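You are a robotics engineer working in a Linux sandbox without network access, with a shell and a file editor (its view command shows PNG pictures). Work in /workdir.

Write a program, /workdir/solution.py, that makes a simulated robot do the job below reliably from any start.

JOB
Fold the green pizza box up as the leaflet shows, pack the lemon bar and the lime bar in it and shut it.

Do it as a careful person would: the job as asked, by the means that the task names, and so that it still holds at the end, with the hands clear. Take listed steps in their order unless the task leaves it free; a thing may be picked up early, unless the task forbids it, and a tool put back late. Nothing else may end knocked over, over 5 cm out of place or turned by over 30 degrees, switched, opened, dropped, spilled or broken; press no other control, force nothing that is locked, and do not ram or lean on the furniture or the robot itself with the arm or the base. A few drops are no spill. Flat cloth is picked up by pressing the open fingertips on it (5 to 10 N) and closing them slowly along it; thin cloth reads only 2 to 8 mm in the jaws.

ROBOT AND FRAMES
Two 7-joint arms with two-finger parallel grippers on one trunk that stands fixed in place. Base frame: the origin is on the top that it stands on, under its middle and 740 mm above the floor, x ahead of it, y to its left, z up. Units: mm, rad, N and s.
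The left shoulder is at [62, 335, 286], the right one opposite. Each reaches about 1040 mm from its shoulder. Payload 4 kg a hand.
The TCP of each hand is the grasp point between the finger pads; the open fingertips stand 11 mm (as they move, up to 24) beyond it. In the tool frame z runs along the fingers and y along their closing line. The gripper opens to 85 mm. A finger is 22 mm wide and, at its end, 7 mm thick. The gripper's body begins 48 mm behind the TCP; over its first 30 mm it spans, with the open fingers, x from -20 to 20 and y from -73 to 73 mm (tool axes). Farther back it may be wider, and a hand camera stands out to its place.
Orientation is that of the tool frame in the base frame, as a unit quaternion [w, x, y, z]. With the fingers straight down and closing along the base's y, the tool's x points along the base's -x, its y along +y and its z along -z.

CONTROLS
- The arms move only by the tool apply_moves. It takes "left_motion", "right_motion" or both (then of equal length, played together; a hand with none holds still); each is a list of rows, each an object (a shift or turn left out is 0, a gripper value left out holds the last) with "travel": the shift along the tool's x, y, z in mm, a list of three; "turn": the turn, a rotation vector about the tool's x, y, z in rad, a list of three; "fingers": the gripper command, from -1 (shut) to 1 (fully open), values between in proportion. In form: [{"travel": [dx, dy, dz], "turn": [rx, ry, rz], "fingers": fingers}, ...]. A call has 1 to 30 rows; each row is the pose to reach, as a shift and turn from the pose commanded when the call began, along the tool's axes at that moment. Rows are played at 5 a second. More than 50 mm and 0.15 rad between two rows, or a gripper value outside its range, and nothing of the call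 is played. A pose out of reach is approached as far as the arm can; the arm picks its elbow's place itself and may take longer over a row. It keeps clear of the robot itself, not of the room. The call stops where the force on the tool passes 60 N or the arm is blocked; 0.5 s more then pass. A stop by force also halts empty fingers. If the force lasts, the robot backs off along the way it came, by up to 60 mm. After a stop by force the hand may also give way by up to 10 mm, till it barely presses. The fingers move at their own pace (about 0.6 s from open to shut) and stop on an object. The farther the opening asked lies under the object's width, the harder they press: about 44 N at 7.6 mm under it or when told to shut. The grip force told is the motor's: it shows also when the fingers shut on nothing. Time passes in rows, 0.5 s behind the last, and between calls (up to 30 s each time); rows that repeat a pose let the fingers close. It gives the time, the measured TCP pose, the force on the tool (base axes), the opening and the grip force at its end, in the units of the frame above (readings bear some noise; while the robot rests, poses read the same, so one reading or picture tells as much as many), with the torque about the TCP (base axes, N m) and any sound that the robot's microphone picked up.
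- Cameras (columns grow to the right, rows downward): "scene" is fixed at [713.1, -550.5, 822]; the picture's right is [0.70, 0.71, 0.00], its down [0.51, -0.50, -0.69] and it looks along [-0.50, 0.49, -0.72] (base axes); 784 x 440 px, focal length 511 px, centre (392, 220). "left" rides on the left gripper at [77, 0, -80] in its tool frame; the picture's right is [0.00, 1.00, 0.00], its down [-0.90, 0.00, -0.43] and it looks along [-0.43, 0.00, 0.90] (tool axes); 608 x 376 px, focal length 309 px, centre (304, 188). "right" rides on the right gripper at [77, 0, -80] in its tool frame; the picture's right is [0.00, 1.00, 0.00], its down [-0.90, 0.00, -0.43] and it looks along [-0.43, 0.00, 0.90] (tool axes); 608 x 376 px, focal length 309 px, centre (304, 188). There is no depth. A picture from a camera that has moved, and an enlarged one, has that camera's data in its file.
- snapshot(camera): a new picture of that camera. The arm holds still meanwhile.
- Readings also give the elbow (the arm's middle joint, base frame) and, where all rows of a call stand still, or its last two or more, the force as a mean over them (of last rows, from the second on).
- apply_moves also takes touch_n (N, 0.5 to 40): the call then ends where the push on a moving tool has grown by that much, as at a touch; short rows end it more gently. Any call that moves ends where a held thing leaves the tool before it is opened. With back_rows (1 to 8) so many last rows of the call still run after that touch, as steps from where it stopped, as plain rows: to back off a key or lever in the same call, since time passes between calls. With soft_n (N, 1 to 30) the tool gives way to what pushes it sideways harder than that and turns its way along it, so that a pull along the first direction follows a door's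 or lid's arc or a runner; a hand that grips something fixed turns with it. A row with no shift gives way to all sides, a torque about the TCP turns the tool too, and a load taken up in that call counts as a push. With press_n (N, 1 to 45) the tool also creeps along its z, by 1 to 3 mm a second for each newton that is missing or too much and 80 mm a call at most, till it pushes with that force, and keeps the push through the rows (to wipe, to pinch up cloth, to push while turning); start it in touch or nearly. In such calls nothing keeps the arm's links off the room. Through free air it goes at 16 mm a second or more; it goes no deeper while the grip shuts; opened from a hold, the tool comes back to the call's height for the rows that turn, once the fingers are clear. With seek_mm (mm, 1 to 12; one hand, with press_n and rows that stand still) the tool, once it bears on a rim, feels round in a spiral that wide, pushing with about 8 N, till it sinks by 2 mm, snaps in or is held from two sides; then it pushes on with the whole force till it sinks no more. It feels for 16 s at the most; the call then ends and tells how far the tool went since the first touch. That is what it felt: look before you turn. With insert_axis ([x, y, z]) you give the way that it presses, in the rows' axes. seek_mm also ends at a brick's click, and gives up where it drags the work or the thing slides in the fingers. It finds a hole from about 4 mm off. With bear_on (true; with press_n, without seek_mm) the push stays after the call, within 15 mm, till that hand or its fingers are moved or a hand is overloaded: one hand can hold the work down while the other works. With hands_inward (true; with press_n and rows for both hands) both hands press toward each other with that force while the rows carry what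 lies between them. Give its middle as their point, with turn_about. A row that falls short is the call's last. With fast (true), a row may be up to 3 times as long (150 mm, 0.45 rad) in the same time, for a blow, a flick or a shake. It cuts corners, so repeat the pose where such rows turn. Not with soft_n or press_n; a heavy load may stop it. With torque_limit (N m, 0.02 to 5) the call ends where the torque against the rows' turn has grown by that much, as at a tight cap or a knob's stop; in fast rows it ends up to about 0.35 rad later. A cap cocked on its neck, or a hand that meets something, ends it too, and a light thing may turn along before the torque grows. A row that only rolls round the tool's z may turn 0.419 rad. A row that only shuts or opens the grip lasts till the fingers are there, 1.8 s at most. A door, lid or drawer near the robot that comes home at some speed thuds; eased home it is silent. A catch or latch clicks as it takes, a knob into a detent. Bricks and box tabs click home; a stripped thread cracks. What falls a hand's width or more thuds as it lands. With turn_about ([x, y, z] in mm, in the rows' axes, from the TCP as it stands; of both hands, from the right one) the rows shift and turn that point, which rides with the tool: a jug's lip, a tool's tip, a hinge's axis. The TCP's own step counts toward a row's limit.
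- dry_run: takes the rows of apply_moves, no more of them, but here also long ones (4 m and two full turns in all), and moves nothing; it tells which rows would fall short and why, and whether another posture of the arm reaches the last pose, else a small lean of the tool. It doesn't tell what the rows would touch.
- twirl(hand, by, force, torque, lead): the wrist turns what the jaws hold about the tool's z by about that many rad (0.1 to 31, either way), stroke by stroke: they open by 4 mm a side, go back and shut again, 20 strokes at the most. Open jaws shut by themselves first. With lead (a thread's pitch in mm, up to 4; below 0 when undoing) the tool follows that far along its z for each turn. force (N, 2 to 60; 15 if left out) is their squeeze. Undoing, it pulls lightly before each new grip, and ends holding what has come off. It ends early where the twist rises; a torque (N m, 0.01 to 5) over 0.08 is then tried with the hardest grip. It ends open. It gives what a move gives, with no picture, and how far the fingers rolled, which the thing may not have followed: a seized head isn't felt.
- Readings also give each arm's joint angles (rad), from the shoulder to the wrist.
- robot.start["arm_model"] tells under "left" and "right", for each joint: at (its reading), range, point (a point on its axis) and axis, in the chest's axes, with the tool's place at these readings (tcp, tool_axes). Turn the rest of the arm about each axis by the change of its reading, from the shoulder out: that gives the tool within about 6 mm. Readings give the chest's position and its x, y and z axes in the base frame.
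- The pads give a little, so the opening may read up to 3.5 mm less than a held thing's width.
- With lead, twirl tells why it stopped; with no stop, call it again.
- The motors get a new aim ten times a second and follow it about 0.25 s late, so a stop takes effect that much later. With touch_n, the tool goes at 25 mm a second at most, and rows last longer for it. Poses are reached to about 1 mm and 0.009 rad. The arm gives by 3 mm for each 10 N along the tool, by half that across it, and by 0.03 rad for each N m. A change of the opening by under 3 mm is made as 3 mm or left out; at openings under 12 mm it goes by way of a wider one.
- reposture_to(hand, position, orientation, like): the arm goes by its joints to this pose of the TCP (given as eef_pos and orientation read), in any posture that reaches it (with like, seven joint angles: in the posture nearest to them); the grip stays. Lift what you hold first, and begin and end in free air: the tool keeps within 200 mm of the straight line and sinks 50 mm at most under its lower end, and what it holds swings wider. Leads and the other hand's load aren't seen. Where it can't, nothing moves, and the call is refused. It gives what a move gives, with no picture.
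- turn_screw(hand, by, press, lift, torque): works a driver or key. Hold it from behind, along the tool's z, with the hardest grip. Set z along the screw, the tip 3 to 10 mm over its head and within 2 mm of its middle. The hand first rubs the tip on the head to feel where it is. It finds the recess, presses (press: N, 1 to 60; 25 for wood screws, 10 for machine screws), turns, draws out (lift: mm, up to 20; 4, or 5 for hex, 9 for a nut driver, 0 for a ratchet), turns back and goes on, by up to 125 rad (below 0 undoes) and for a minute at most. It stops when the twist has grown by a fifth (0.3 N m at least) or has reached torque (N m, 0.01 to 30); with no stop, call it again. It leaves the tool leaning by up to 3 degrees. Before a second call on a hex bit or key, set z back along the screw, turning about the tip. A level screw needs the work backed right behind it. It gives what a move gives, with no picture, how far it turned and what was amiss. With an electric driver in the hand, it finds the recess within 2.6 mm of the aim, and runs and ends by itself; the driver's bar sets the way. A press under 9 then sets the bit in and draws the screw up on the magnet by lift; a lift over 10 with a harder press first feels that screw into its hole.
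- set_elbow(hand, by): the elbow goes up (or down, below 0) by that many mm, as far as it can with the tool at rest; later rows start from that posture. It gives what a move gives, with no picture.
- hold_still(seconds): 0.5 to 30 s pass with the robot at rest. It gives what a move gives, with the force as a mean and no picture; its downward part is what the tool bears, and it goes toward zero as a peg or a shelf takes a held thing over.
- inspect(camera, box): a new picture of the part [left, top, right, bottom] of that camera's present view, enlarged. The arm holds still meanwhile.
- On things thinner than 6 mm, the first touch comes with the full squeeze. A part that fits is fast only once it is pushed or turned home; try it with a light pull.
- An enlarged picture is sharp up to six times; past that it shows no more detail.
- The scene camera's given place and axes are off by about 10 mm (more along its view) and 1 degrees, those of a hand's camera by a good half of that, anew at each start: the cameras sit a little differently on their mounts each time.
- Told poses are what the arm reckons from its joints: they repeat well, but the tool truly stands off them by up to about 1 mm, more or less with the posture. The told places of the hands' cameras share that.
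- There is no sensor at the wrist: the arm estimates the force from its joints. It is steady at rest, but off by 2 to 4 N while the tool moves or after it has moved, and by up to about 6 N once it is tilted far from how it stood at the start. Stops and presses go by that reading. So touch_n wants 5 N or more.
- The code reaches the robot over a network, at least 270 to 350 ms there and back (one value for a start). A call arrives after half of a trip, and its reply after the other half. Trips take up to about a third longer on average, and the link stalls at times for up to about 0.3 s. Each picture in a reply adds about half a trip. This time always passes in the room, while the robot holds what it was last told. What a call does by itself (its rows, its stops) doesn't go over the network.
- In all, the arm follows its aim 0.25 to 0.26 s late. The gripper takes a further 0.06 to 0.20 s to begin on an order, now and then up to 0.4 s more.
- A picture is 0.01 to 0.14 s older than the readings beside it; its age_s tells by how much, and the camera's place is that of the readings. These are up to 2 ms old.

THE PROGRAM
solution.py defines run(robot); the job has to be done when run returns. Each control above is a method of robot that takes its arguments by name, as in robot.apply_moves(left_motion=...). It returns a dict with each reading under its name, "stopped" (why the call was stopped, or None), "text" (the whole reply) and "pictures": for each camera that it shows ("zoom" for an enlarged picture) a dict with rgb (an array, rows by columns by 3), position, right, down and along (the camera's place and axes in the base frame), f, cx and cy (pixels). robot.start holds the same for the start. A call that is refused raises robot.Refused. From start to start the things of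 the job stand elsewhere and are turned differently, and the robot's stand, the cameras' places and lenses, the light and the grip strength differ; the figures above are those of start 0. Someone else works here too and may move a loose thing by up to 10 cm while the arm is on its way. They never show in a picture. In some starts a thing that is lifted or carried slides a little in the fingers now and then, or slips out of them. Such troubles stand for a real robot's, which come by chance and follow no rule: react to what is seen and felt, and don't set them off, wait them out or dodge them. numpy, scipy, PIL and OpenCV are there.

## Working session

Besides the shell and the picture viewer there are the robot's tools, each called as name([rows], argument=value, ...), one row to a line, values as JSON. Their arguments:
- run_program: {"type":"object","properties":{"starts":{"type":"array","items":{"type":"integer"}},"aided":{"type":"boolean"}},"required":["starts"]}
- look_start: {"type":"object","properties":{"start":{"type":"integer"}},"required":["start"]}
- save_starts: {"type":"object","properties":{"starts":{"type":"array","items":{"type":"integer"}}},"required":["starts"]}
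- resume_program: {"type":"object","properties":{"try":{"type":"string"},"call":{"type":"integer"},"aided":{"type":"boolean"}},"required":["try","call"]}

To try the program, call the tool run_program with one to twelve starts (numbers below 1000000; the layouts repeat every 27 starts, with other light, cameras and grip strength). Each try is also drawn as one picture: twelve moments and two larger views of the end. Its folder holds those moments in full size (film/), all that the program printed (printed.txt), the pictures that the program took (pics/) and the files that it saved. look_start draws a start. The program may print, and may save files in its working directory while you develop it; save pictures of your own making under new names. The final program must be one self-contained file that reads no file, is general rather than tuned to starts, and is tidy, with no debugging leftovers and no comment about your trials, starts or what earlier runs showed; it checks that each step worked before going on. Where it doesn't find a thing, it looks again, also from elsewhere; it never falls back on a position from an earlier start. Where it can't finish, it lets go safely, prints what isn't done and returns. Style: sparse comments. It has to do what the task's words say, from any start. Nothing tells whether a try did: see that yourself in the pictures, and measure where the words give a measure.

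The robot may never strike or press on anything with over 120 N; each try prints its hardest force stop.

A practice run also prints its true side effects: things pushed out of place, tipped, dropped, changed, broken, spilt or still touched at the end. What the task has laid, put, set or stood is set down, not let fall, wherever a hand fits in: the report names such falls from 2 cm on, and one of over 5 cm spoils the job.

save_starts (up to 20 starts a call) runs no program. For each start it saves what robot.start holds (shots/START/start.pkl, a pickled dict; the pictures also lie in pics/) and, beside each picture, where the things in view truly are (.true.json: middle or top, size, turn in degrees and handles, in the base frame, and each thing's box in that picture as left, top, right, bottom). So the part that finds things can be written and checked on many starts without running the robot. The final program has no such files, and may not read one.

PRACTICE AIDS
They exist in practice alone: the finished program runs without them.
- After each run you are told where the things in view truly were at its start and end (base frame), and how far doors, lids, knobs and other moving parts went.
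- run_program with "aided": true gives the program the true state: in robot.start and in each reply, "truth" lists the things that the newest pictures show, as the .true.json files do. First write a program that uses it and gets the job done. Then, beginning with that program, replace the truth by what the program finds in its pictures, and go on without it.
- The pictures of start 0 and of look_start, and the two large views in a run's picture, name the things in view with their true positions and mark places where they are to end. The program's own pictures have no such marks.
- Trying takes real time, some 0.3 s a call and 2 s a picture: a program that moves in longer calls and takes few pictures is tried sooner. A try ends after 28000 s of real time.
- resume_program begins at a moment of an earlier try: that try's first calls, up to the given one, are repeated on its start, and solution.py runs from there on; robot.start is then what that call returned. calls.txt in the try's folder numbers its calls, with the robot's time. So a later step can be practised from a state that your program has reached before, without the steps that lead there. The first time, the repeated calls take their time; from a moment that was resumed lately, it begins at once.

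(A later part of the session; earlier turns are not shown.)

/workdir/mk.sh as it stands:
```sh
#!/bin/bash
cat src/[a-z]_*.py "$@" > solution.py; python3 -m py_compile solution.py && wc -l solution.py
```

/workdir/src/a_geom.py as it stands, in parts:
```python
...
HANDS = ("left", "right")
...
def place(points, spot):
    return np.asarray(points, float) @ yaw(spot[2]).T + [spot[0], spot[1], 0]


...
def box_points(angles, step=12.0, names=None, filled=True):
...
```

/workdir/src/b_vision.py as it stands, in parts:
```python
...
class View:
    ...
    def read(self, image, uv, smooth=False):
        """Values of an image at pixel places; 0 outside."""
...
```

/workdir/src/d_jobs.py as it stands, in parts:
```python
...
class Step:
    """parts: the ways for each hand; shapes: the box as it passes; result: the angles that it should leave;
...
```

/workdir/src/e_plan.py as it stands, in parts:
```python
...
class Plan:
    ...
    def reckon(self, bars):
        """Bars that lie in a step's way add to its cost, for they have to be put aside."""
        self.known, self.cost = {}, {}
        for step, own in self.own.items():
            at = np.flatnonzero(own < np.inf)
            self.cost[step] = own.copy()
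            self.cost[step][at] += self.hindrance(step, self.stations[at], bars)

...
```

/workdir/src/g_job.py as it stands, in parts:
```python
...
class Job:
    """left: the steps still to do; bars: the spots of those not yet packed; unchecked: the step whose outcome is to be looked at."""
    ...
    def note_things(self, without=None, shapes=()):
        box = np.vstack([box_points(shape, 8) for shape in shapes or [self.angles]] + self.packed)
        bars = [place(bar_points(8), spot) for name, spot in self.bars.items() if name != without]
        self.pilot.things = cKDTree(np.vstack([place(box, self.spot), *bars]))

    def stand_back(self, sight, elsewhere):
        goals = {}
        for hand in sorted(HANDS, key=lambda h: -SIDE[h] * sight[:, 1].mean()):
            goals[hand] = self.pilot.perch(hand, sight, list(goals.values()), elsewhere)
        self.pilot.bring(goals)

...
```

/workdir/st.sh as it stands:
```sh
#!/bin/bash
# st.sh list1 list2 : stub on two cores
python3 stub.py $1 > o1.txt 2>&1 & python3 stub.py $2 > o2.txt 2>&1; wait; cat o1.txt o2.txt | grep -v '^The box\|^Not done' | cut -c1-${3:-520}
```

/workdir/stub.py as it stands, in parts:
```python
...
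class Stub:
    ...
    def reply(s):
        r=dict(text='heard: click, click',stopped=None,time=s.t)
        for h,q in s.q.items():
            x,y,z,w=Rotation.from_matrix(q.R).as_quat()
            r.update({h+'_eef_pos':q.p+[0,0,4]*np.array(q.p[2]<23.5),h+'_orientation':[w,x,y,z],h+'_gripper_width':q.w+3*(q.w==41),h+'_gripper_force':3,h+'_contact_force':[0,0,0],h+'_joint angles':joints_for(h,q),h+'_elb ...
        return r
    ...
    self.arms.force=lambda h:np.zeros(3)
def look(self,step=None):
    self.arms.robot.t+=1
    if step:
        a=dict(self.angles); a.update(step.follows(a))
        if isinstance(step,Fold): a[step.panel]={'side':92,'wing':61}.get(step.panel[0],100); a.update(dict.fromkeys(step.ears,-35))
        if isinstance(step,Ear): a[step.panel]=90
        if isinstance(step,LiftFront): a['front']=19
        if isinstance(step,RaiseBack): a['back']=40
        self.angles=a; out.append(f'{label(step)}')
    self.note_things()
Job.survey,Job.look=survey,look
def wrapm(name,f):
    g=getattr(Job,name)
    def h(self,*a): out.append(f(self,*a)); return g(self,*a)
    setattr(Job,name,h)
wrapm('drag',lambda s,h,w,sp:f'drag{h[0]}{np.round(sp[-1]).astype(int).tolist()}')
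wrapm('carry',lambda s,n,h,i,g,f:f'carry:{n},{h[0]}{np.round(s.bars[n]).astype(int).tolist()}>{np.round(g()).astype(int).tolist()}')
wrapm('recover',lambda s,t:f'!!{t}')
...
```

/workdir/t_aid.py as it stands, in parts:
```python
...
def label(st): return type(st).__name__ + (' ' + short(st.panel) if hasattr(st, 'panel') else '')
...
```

```bash
cd /workdir; cat src/b_vision.py
```

```text
# ---------------------------------------------------------------- seeing

AREA = (-320, -800, 720, 960)


def robot_balls(reading, poses):
    balls = [(-5, 0, 25, 56), (-5, 0, 70, 45)] + [(x, 0, 83, 36) for x in range(-110, 51, 20)]
    balls += [(-5 - 0.29 * k, 0, 95 + 0.957 * k, 34) for k in range(0, 600, 25)]
    for h in HANDS:
        balls += [(60, 330 * SIDE[h], z, 54) for z in range(10, 290, 25)]
        hand = hand_balls(poses[h].w)
        balls += np.c_[hand[:, :3] @ poses[h].R.T + poses[h].p, hand[:, 3] + 3].tolist()
        chain = [shoulder(h), np.array(reading[h + "_elbow"], float), poses[h].p - WRIST * poses[h].R[:, 2]]
        balls += [(*c, 66) for a, b in zip(chain, chain[1:]) for c in along_edge(a, b, 30)]
    return np.array(balls, float)


class View:
    """A picture from a hand's camera; error is a shift and a turn in its axes, and balls give the robot, which hides a part of it."""

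    def __init__(self, picture, hand, error, balls):
        self.told = np.array(picture["position"], float), np.array([picture[k] for k in ("right", "down", "along")], float)
        self.f, self.centre = picture["f"], np.array([picture["cx"], picture["cy"]]) - 0.5
        self.hand, self.error = hand, error
        self.rgb = cv2.GaussianBlur(np.asarray(picture["rgb"], np.float32), (0, 0), 0.7)
        r, g, b = np.moveaxis(self.rgb + 4, -1, 0)
        self.green = (g - r) / (g + r)
        self.card = (self.green > 0.13) & (g > 0.97 * b) & (b > 0.75 * r) & (g > 16)
        hue = cv2.cvtColor(self.rgb / 255, cv2.COLOR_RGB2HSV)[..., 0]
        yellowish = (g - b > 12 + 0.07 * g) & (g > 45)
        self.bar = {"lemon": yellowish & (hue > 40) & (hue < 61), "lime": yellowish & (hue > 59) & (hue < 102)}
        self.glare = (g > 225) & (g - b < 30)
        self.open = np.ones(g.shape, np.uint8)
        eye, axes = self.frame()
        ring = np.linspace(0, 360, 16, endpoint=False)
        for centre, radius in zip((balls[:, :3] - eye) @ axes.T, balls[:, 3]):
            far = norm(centre)
            if far > radius + 8 and centre[2] > 0:
                u = np.cross(centre, [0.6, 0.8, 0.01])
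                u, v = u / norm(u), np.cross(centre / far, u / norm(u))
                rim = centre + np.multiply.outer(cos(ring), u) * radius * 1.05 + np.multiply.outer(sin(ring), v) * radius * 1.05
                uv = self.centre + self.f * rim[:, :2] / np.maximum(rim[:, 2:], 0.1 * far)
                cv2.fillConvexPoly(self.open, np.round(uv).astype(np.int32), 0)
        self.face = np.clip((self.green - 0.01) / 0.16, 0, 1) * (b > 0.7 * r)
        unprinted = cv2.morphologyEx(self.face, cv2.MORPH_CLOSE, np.ones((9, 9)))
        self.greenness = (2 * unprinted - 1) * self.open * ~(self.bar["lemon"] | self.bar["lime"])

    def frame(self):
        eye, axes = self.told
        return eye + self.error[:3] @ axes, turn(self.error[3:]) @ axes

    def project(self, P):
        eye, axes = self.frame()
        d = (P - eye) @ axes.T
        return self.centre + self.f * d[..., :2] / np.maximum(d[..., 2:], 10)

    def ground(self, uv, z=0.0):
        eye, axes = self.frame()
        rays = np.c_[(uv - self.centre) / self.f, np.ones(len(uv))] @ axes
        return eye + rays * ((z - eye[2]) / np.minimum(rays[:, 2:], -1e-3))

    def read(self, image, uv, smooth=False):
        """Values of an image at pixel places; 0 outside."""
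        if smooth:
            return ndimage.map_coordinates(image, [uv[..., 1], uv[..., 0]], order=1)
        u, v = np.moveaxis(np.round(np.clip(uv, -2, 4000)).astype(int), -1, 0)
        within = (u >= 0) & (v >= 0) & (u < image.shape[1]) & (v < image.shape[0])
        return image[v * within, u * within] * within.reshape(within.shape + (1,) * (image.ndim - 2))


def covered(eye, P, moves):
    """Whether a panel stands between the eye and each point, in the box frame."""
    hit = np.zeros(len(P), bool)
    for name, (R, t) in moves.items():
        a, b = (eye - t) @ R, (P - t) @ R
        k = (CARD / 2 - a[2]) / (b[:, 2] - a[2] + 1e-9)
        hit |= (k > 0) & ((1 - k) * norm(b - a) > 5) & inside(PANELS[name][1], a + (b - a) * k[:, None])
    return hit


class Rims:
    """The panels' edges in short pieces: middle, half of the piece, and the direction out of the panel."""

    def __init__(self):
        rows = []
        for i, (name, (parent, outline)) in enumerate(PANELS.items()):
            hinges = [o[[0, -1]] for of, o in PANELS.values() if of == name] + [outline[[0, -1]]] * bool(parent)
            for a, b in zip(outline, np.roll(outline, -1, 0)):
                out = np.cross((b - a) / norm(b - a), UP)
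                out = -out if inside(outline, (a + b) / 2 + 0.3 * out) else out
                middles = along_edge(a, b, 7, 0.5)
                for p in middles:
                    hinge = any(norm(p - c) + norm(p - d) < norm(c - d) + 0.05 for c, d in hinges)
                    rows.append((i, hinge, *p, *(b - a) / len(middles) / 2, *out))
        rows = np.array(rows)
        self.panel, self.cut = rows[:, 0].astype(int), rows[:, 1] == 0
        self.p, self.half, self.out = rows[:, 2:5], rows[:, 5:8], rows[:, 8:]

    def posed(self, moves):
        R, t = (np.array([moves[name][k] for name in PANELS])[self.panel] for k in (0, 1))
        p, half, out = (np.einsum("nij,nj->ni", R, v) for v in (self.p, self.half, self.out))
        return p + t, half, out, R[:, :, 2]


RIMS = Rims()


class Sketch:
    """The model as a view would show it: its faces are green, its cut edges are not."""

    def __init__(self, view, spot, angles):
        moves, eye = folded(angles), unplace(view.frame()[0], spot)
        p, half, out, face = RIMS.posed(moves)
        corners = p[:, None] + np.stack([-half, half, half, -half], 1) + CARD / 2 * np.stack([face, face, -face, -face], 1)
        pieces = np.round(((view.project(place(corners, spot)) + 0.25) * 16).clip(-1e5, 1e5)).astype(np.int32)
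        self.view, self.showing = view, ~covered(eye, p + out, moves)
        image = np.zeros(np.multiply(view.open.shape, 2), np.uint8)
        for i, corner in itertools.product(range(len(PANELS)), (0, 3)):
            cv2.fillPoly(image, [pieces[RIMS.panel == i, corner].copy()], 255, shift=3)
        for chosen, value in (~RIMS.cut, 255), (RIMS.cut & self.showing & (((eye - p) * out).sum(1) > 0), 0):
            for piece in pieces[chosen]:
                cv2.fillConvexPoly(image, piece, value, shift=3)
        self.image = cv2.GaussianBlur(cv2.resize(image, view.open.shape[::-1], interpolation=cv2.INTER_AREA), (0, 0), 1) / np.float32(255)
        self.uv, ends = (view.project(place(q, spot)) for q in (p, p + half))
        self.along = (ends - self.uv) / np.maximum(norm(ends - self.uv), 1e-6)[:, None]
        self.scale = np.maximum(view.f / norm(p - eye), 1)
        self.showing &= norm(np.cross(half, p - eye)) > 1.2 * norm(p - eye)

    def marks(self, reach):
        """Slides the drawn edges across the picture, by up to reach mm: pieces found, their pixels and normals, pieces tried."""
        view, n = self.view, int(2 * reach)
        normal = self.along[:, ::-1] * [1, -1] * self.scale[:, None]
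        line = self.uv[:, None] + np.arange(-n - 9, n + 10)[:, None] / 2 * normal[:, None]
        tried = np.flatnonzero(self.showing & view.read(view.open, line[:, n:-n:6]).all(1))
        drawn = view.read(self.image, line[tried, n:-n], True)
        edgy = np.ptp(drawn[:, 4:-4], axis=1) > 0.5
        tried, drawn = tried[edgy], drawn[edgy]
        seen = np.mean([view.read(view.face, line[tried] + k * self.along[tried, None], True) for k in (-1.5, 0, 1.5)], 0)
        seen = np.lib.stride_tricks.sliding_window_view(np.where(view.read(view.open, line[tried]), seen, 3), 19, axis=1)
        misfit = ((seen - drawn[:, None]) ** 2).mean(2) / drawn.var(1)[:, None] + 0.1 * np.linspace(-1, 1, 2 * n + 1) ** 2
        k = misfit[:, 1:-1].argmin(1) + 1
        a, b, c = (misfit[np.arange(len(k)), k + d] for d in (-1, 0, 1))
        found = (b < 0.6) & (b <= np.minimum(a, c))
        offset = (k - n + 0.5 * (a - c) / np.maximum(a - 2 * b + c, 1e-6))[found] / 2
        at = tried[found]
        return at, self.uv[at] + offset[:, None] * normal[at], normal[at] / self.scale[at, None] ** 2, tried

    def likeness(self):
        found, *_, tried = self.marks(3)
        return 1.6 * len(found) - 0.6 * len(tried) + (self.image * self.view.greenness).sum() / 400


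class Mounts:
    """How the two hand cameras truly sit, as a shift and a turn of each, and how well that is known."""

    def __init__(self):
        self.errors, self.trust = np.zeros((2, 6)), np.diag(np.tile([5, 5, 7, 0.5, 0.5, 0.5], 2) ** -2.0)

    def learn(self, fit):
        self.errors, self.trust = fit.mounts, fit.trust


class Fit(NamedTuple):
    spot: np.ndarray
    angles: dict
    errors: np.ndarray
    mounts: np.ndarray
    trust: np.ndarray
    share: float
    doubt: float
    blur: dict

    def mend(self, views):
        for view, error in zip(views, self.errors):
            view.error = error


def fit_box(views, mounts, spot, angles, watch=(), reaches=(6, 4, 3)):
    """Draws the model's edges onto those in the pictures. Besides its place and hinges, the cameras' mounts and
    each view's own small error are free; the views are left mended."""
    loose = [name for name in PANELS if name in watch or abs(angles.get(name, 0)) > 4]
    start = np.r_[spot, [angles.get(name, 0) for name in loose], mounts.errors.ravel(), np.zeros(6 * len(views))]
    prior = linalg.block_diag(np.diag(np.r_[60, 60, 20, [20 if name in watch else 2 for name in loose]] ** -2.0), mounts.trust,
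                              np.diag(np.tile([1, 1, 1, 0.2, 0.2, 0.2], len(views)) ** -2.0))
    n, x = 3 + len(loose), start.copy()
    share_out = np.kron(np.c_[np.eye(2)[[HANDS.index(v.hand) for v in views]], np.eye(len(views))], np.eye(6))
    shape = lambda x: {**angles, **dict(zip(loose, x[3:n]))}
    points = lambda x: place(RIMS.posed(folded(shape(x)))[0], x[:3])

    def set_errors():
        for v, error in zip(views, (share_out @ x[n:]).reshape(-1, 6)):
            v.error = error

    set_errors()
    for reach in reaches:
        marks, P = [Sketch(v, x[:3], shape(x)).marks(reach) for v in views], points(x)
        moves, J = np.stack([(points(x[:n] + d) - P) / 0.01 for d in 0.01 * np.eye(n)], -1), []
        for k, (v, (i, _, normal, _)) in enumerate(zip(views, marks)):
            eye, axes = v.frame()
            d = (P[i] - eye) @ axes.T
            slope = np.c_[normal, -(normal * d[:, :2]).sum(1) / d[:, 2]] * v.f / d[:, 2:]
            J.append(np.c_[np.einsum("ni,nij->nj", slope @ axes, moves[i]), np.c_[-slope, np.radians(np.cross(d, slope))] @ share_out[6 * k:6 * k + 6]])
        J, x0 = np.vstack(J), x
        miss = miss0 = np.concatenate([((v.project(P[i]) - uv) * normal).sum(1) for v, (i, uv, normal, _) in zip(views, marks)])
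        for width in reach, reach / 2, reach / 3, reach / 3:
            weight = 1 / (1 + (miss / width) ** 2) ** 2 / 2
            H = J.T @ (J * weight[:, None]) + prior
            x = x - np.linalg.solve(H, J.T @ (weight * miss) + prior @ (x - start))
            miss = miss0 + J @ (x - x0)
        set_errors()
    spread = np.linalg.inv(H)
    sigma, share = np.sqrt(np.diag(spread)), (abs(miss) < 1.2).sum() / max(sum(len(m[3]) for m in marks), 20)
    return Fit(x[:3], shape(x), np.array([v.error for v in views]), x[n:n + 12].reshape(2, 6), np.linalg.inv(spread[n:n + 12, n:n + 12]),
               share, norm(sigma[:3] * [1, 1, 2]), dict(zip(loose, sigma[3:n])))


def likeness(views, spot, angles):
    return sum(Sketch(v, spot, angles).likeness() for v in views)


def study(views, mounts, spot, guesses, watch):
    """The likeliest fit: from each guess, the watched hinges are swept in turn through their ranges."""
    fits = []
    for angles in guesses:
        there = fit_box(views, mounts, spot, angles, watch, (14, 9, 5)).spot
        score = likeness(views, there, angles)
        for name, (low, high) in watch.items():
            trials = [{**angles, name: a} for a in np.arange(low, high, 4.0)]
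            score, angles = max([(score + 3, angles)] + [(likeness(views, there, trial), trial) for trial in trials], key=first)
        fit = fit_box(views, mounts, there, angles, watch)
        fits.append((likeness(views, fit.spot, fit.angles) - 3 * len(fits), fit))
    fit = max(fits, key=first)[1]
    fit.mend(views)
    return fit


def search_box(views, spot, angles):
    """The place round spot where the model covers the most green."""
    points = box_points(angles, 28)
    evidence = [cv2.blur(v.greenness, (5, 5)) for v in views]
    for shifts, turns in (np.arange(-140, 141, 14), np.arange(-42, 43, 6)), (np.arange(-12, 13, 3), np.arange(-4.5, 5, 1.5)):
        spots = spot + np.array(list(itertools.product(shifts, shifts, turns)), float)
        P = place_all(points, spots).astype(np.float32)
        score = sum(v.read(e, v.project(P)).mean(1) for v, e in zip(views, evidence))
        spot = spots[score.argmax()]
    return spot


def ground_cells(z, cell):
    return np.mgrid[AREA[0]:AREA[2]:cell, AREA[1]:AREA[3]:cell, z:z + 1].transpose(1, 2, 0, 3)[:, :, :, 0].astype(float)


def evidence(views, mask, points):
    """From -1 to 1: how many of the views that see each point find it in their mask."""
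    seen, hits = (sum(v.read(v.open * k(v), v.project(points)).astype(float) for v in views) for k in (lambda v: 1, mask))
    return (2 * hits - seen) / np.maximum(seen, 1)


def best_match(signs, cells, shape, size, turns):
    """Score and spot where a shape covers the most signs and leaves the fewest around it; cells out of sight are 0."""
    cell = norm(cells[0, 1] - cells[0, 0])
    n = int(size / cell)
    grid = np.moveaxis(np.mgrid[-n:n + 1, -n:n + 1, 0:1][..., 0] * cell, 0, -1)
    matches = []
    for a in turns:
        within = shape(grid @ yaw(a))
        kernel = 2.0 * within - ndimage.binary_dilation(within, iterations=3)
        score, seen = (cv2.filter2D(f(signs), -1, f(kernel) / abs(kernel).sum(), borderType=cv2.BORDER_CONSTANT) for f in (np.array, np.abs))
        k = np.unravel_index(score.argmax(), score.shape)
        matches.append((score[k], score[k] / max(seen[k], 0.7), np.r_[cells[k][:2], a]))
    return max(matches, key=first)[1:]


def find_blank(views):
    cells = ground_cells(CARD, 8)
    shape = lambda P: np.any([inside(outline, P) for _, outline in PANELS.values()], 0)
    score, spot = best_match(evidence(views, lambda v: v.card, cells), cells, shape, 360, range(-180, 180, 4))
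    return spot if score > 0.5 else None


def bar_points(step=12.0):
    nx, ny = (int(np.ceil(size / step)) + 1 for size in BAR[:2])
    return np.mgrid[-0.5:0.5:nx * 1j, -0.5:0.5:ny * 1j, 1:2].reshape(3, -1).T * BAR


def in_sight(view, P, spot, angles):
    hidden = covered(unplace(view.frame()[0], spot), unplace(P.reshape(-1, 3), spot), folded(angles))
    return view.read(view.open * ~view.glare, view.project(P)) * ~hidden.reshape(P.shape[:-1])


def find_bar(views, name, box, near=None):
    """Spot of a bar that lies flat, its long side along x, or None. box gives the spot and the angles of what may hide it."""
    shape = lambda P: (abs(P[..., :2]) < BAR[:2] / 2).all(-1)
    cells = ground_cells(BAR[2], 4)
    if near is not None:
        cells = cells[abs(cells[:, 0, 0] - near[0]) < 190][:, abs(cells[0, :, 1] - near[1]) < 190]
    votes = [in_sight(v, cells, *box) * (v.read(v.bar[name], v.project(cells)) - 0.3) for v in views]
    score, spot = best_match(np.sign(np.sum(votes, 0)), cells, shape, 76, range(-90, 90, 6))
    if score < 0.65:
        return None
    floor = bar_floor(spot, box[0])
    patch = np.mgrid[-70:70.1:2, -40:40.1:2, floor + 7:floor + 19:11].reshape(3, -1).T
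    ramp = np.clip((BAR[:2] / 2 - abs(patch[:, :2])).min(-1) / 3, -1, 1)
    images = [cv2.blur(np.float32(v.open * (2.0 * v.bar[name] + v.glare - 1)), (3, 3)) for v in views]
    weights = [ramp * in_sight(v, place(patch, spot), *box) / norm(v.frame()[0] - [*spot[:2], 0]) ** 2 * 1e5 for v in views]
    miss = lambda s: -sum(v.read(image, v.project(place(patch, s)), True) @ w for v, image, w in zip(views, images, weights))
    simplex = spot + 3 * np.eye(4, 3)
    return optimize.minimize(miss, spot, method="Nelder-Mead", options={"initial_simplex": simplex, "xatol": 0.2, "fatol": 1}).x


def bar_floor(bar, box):
    return CARD if (abs(unplace([*bar[:2], 0], box)[:2]) < END_Y).all() else 0


class Room:
    """The table top and the free space over it, from what the pictures show to be bare."""
    CELL, TOP = 8, 320

    def __init__(self, views, box, bars):
        cells = ground_cells(0, self.CELL)
        blank = np.any([inside(outline, unplace(cells, box)) for _, outline in PANELS.values()], 0)
        ring = ndimage.binary_dilation(blank, iterations=7) & ~ndimage.binary_dilation(blank, iterations=2)
        levels = np.arange(0, self.TOP, self.CELL)
        voxels = (cells[:, :, None] + np.multiply.outer(levels, UP)).astype(np.float32)
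        free, wood = np.zeros(voxels.shape[:3], bool), []
        for v in views:
            same = [(w, w.project(cells[ring])) for w in views if w.hand == v.hand]
            usual = np.median(np.vstack([w.read(w.rgb, uv)[w.read(w.open, uv) > 0] for w, uv in same]), 0) + 4
            red = cv2.blur(v.green, (5, 5)) * (usual[1] + usual[0]) / (usual[1] - usual[0])
            things = np.zeros_like(v.open)
            for P in [place(o, box) for _, o in PANELS.values()] + [place(np.r_[bar_points(), bar_points() * [1, 1, 0]], s) for s in bars]:
                cv2.fillConvexPoly(things, cv2.convexHull(np.round(v.project(P).clip(-4000, 4000)).astype(np.int32)), 1)
            things = cv2.dilate(things, np.ones((13, 13), np.uint8)) > 0
            bare = (red > 0.33) & (red < 1.9) | things & ndimage.binary_dilation(v.card | v.bar["lemon"] | v.bar["lime"], iterations=9)
            bare = ndimage.binary_opening(bare & (v.open > 0), iterations=3)
            free |= v.read(bare, v.project(voxels))
            woodiness = np.where(things, 1, red - 0.5 * np.log((v.rgb[..., 1] + 4) / usual[1]))
            wood.append(np.where(v.read(bare, v.project(cells)), v.read(woodiness, v.project(cells)), np.nan))
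        self.table = self.table_edges(np.ma.masked_invalid(wood).mean(0), cells, np.array([box, *bars])[:, :2])
        free[:, :, 0] |= blank | (trunk_gap(cells + 80 * UP) < 45)
        height = np.where(free.any(2), levels[free.argmax(2)], self.TOP)
        self.build(np.where(self.support(cells) > 0, ndimage.grey_opening(height, 3), ndimage.grey_opening(height, 9)))

    def build(self, height):
        cells, levels = ground_cells(0, self.CELL), np.arange(0, 800, self.CELL)
        self.height, self.shunned = height, collections.Counter()
        self.field = (ndimage.distance_transform_edt(levels >= height[..., None]).astype(np.float32) - 0.5) * self.CELL
        self.flat = self.field[:, :, :1].copy()
        for k, z in enumerate(levels):
            self.field[:, :, k] = np.minimum(self.field[:, :, k], trunk_gap(cells + z * UP))

    @staticmethod
    def table_edges(wood, cells, known):
        """Lowest and highest x and y of the table: where the wood first ends beyond the things that lie on it."""
        edges = np.zeros((2, 2))
        for axis, (lo, hi) in enumerate([(-420, 420), (-60, 240)]):
            places, across = np.moveaxis(cells, axis, 0)[:, 0, axis], np.moveaxis(cells, axis, 0)[0, :, 1 - axis]
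            profile = np.ma.median(np.moveaxis(wood, axis, 0)[:, (across > lo) & (across < hi)], 1).filled(0)
            for end, sign in enumerate((-1, 1)):
                out, level = sign * places[::sign], profile[::sign]
                drop = np.convolve(level, [-0.5, -0.5, 0, 0.5, 0.5], "same")
                peaks = (drop > 0.2) & (drop == ndimage.maximum_filter1d(drop, 5)) & (out > (sign * known[:, axis]).max() + 20)
                edges[end, axis] = sign * (out[peaks][0] if peaks.any() else out[-1])
        return edges

    def gap(self, P, flat=False):
        """Distance from points to the nearest standing thing; flat card passes under the robot's own feet."""
        field = self.flat if flat else self.field
        index = np.rint((P - [AREA[0], AREA[1], 0]) / self.CELL).astype(np.int32)
        return field.ravel()[np.ravel_multi_index(np.moveaxis(index, -1, 0), field.shape, mode="clip")]

    def support(self, P):
        """How far points lie inside the table's edges."""
        return np.minimum(P[..., :2] - self.table[0], self.table[1] - P[..., :2]).min(-1)
```

```bash
cd /workdir; python3 - <<'E'
s=open('stub.py').read()
a=s.index('def look(self'); b=s.index('def wrapm')
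s=s[:a]+'''def look(self,step=Step()):
    self.arms.robot.t+=1
    if type(step) is not Step:
        if step.seen_from_afar: self.stand_back(place(box_points({**self.angles,**step.result},50),self.spot),False)
        self.angles={**self.angles,**step.result}; out.append(f'{label(step)}')
    self.sought.clear(); self.plan.reckon(self.bars.values())
    self.note_things()
Job.survey,Job.look=survey,look
Job.confirm_box=lambda s:None
Job.shoot=lambda s,h=HANDS:[]
def find_bar(views,name,box,near=None): return near
'''+s[b:]
s=s.replace("lambda s,n,h,i,g,f:","lambda s,n,h,i,k,g,f:").replace("h+'_gripper_width':q.w+3*(q.w==41)","h+'_gripper_width':q.w").replace("h+'_gripper_force':3,","h+'_gripper_force':3*(30<q.w<46),")
open('stub.py','w').write(s)
E
cat dv.py | head -20; time ./st.sh "38 2" "50 18"
```

```text
import pickle,json,glob,time,sys
exec(''.join(open(f).read() for f in sorted(glob.glob('src/[a-z]_*.py'))))
np.set_printoptions(precision=2,suppress=True,linewidth=200)
def rpose(last,h):
    w,x,y,z=last[h+'_orientation']; return Pose(np.array(last[h+'_eef_pos'],float),Rotation.from_quat([x,y,z,w]).as_matrix(),min(85,last[h+'_gripper_width']))
def load(n):
    S=pickle.load(open(sorted(glob.glob(f'runs/06[12]_start{n}/survey.pkl'))[-1],'rb')); M=Mounts()
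    V=[View(s['pic'],s['hand'],np.zeros(6),robot_balls(s['last'],{h:rpose(s['last'],h) for h in HANDS})) for s in S]
    T={}
    for s in S:
        for t in s['truth'] or []: T[t['name']]=t
    return V,M,T
def draw(v,spot,angles,reach=3,k=2):
    im=v.rgb.copy(); im*=min(3,110/im.mean()); im[v.open==0]*=.6; im=cv2.resize(im.clip(0,255).astype('u1'),None,fx=k,fy=k,interpolation=cv2.INTER_CUBIC)
    i,shift,uv,nrm,tried=edge_marks(v,spot,angles,reach); p=RIMS.posed(folded(angles))[0]
    for q in v.project(place(p[tried],spot)): cv2.circle(im,tuple(np.round((q+.5)*k).astype(int).tolist()),1,(255,0,0),-1)
    for q in uv: cv2.circle(im,tuple(np.round((q+.5)*k).astype(int).tolist()),1,(255,255,0),-1)
    return im
STARTS=[0,1,2,3,4,5,6,7,10,38,41,15,16,18,47,21,50,24]
38 <3legs 1s> Fols-1 dragl[255, -88, 168] Fols1 <3legs 0s> Eare-1 Eare1 Eare-1 <3legs 0s> Eare1 carry:lemon,r[135, 115, 8]>[80, 120, 120] <4legs 0s> <3legs 0s> Lif Rol Loc dragl[255, 22, 180] Folw-1 Folw1 Folala Rai carry:lemon,r[80, 120, -60]>[255, -22, 180] carry:lime,r[158, 228, 43]>[255, 41, 180] <4legs 1s> Low Pre | robot 652s calls 217 slack 16 cpu 86
2 <4legs 2s> Fols1 dragl[165, 88, 12] Fols-1 Eare1 dragl[150, 0, 12] <4legs 0s> Eare-1 Eare-1 Eare1 Lif <4legs 0s> Rol <5legs 0s> Loc <4legs 0s> Folw-1 <4legs 1s> Folw1 dragl[225, 44, 0] <4legs 0s> Folala Rai carry:lemon,l[24, -195, -57]>[225, 88, 0] carry:lime,l[172, -293, -80]>[225, 25, 0] dragl[195, -44, 12] Low Pre | robot 670s calls 219 slack -3 cpu 43
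50 <4legs 2s> Fols1 dragl[180, 88, 12] <4legs 0s> Fols-1 Eare1 Eare-1 <7legs 1s> Eare1 dragr[255, 88, 0] <9legs 1s> Eare-1 Lif Rol Loc <3legs 1s> Folw-1 <4legs 0s> Folw1 Folala <3legs 0s> Rai carry:lime,l[141, -190, -93]>[255, 132, 0] <5legs 0s> carry:lemon,l[0, -166, 63]>[255, 69, 0] dragl[180, -110, 0] <6legs 0s> Low Pre | robot 651s calls 217 slack -4 cpu 55
18 carry:lime,l[180, -254, 78]>[200, -380, 270] <4legs 1s> <5legs 1s> Fols1 dragl[225, -110, 36] <3legs 0s> <5legs 1s> Fols-1 Eare1 Eare-1 Eare1 dragl[225, -22, 36] Eare-1 <3legs 0s> Lif <3legs 0s> Rol Loc <5legs 1s> Folw-1 Folw1 Folala <5legs 0s> Rai dragl[195, -44, 12] carry:lemon,l[-7, -214, 71]>[186, -1, 12] carry:lime,l[200, -376, 90]>[199, -63, 12] <4legs 0s> <9legs 1s> Low Pre | robot 735s calls 239 slack -2 cpu 45
real	2m9.675s
user	3m46.622s
sys	0m1.059s
```

```bash
cd /workdir; ./mk.sh t_aid.py
```

```text
2053 solution.py
```

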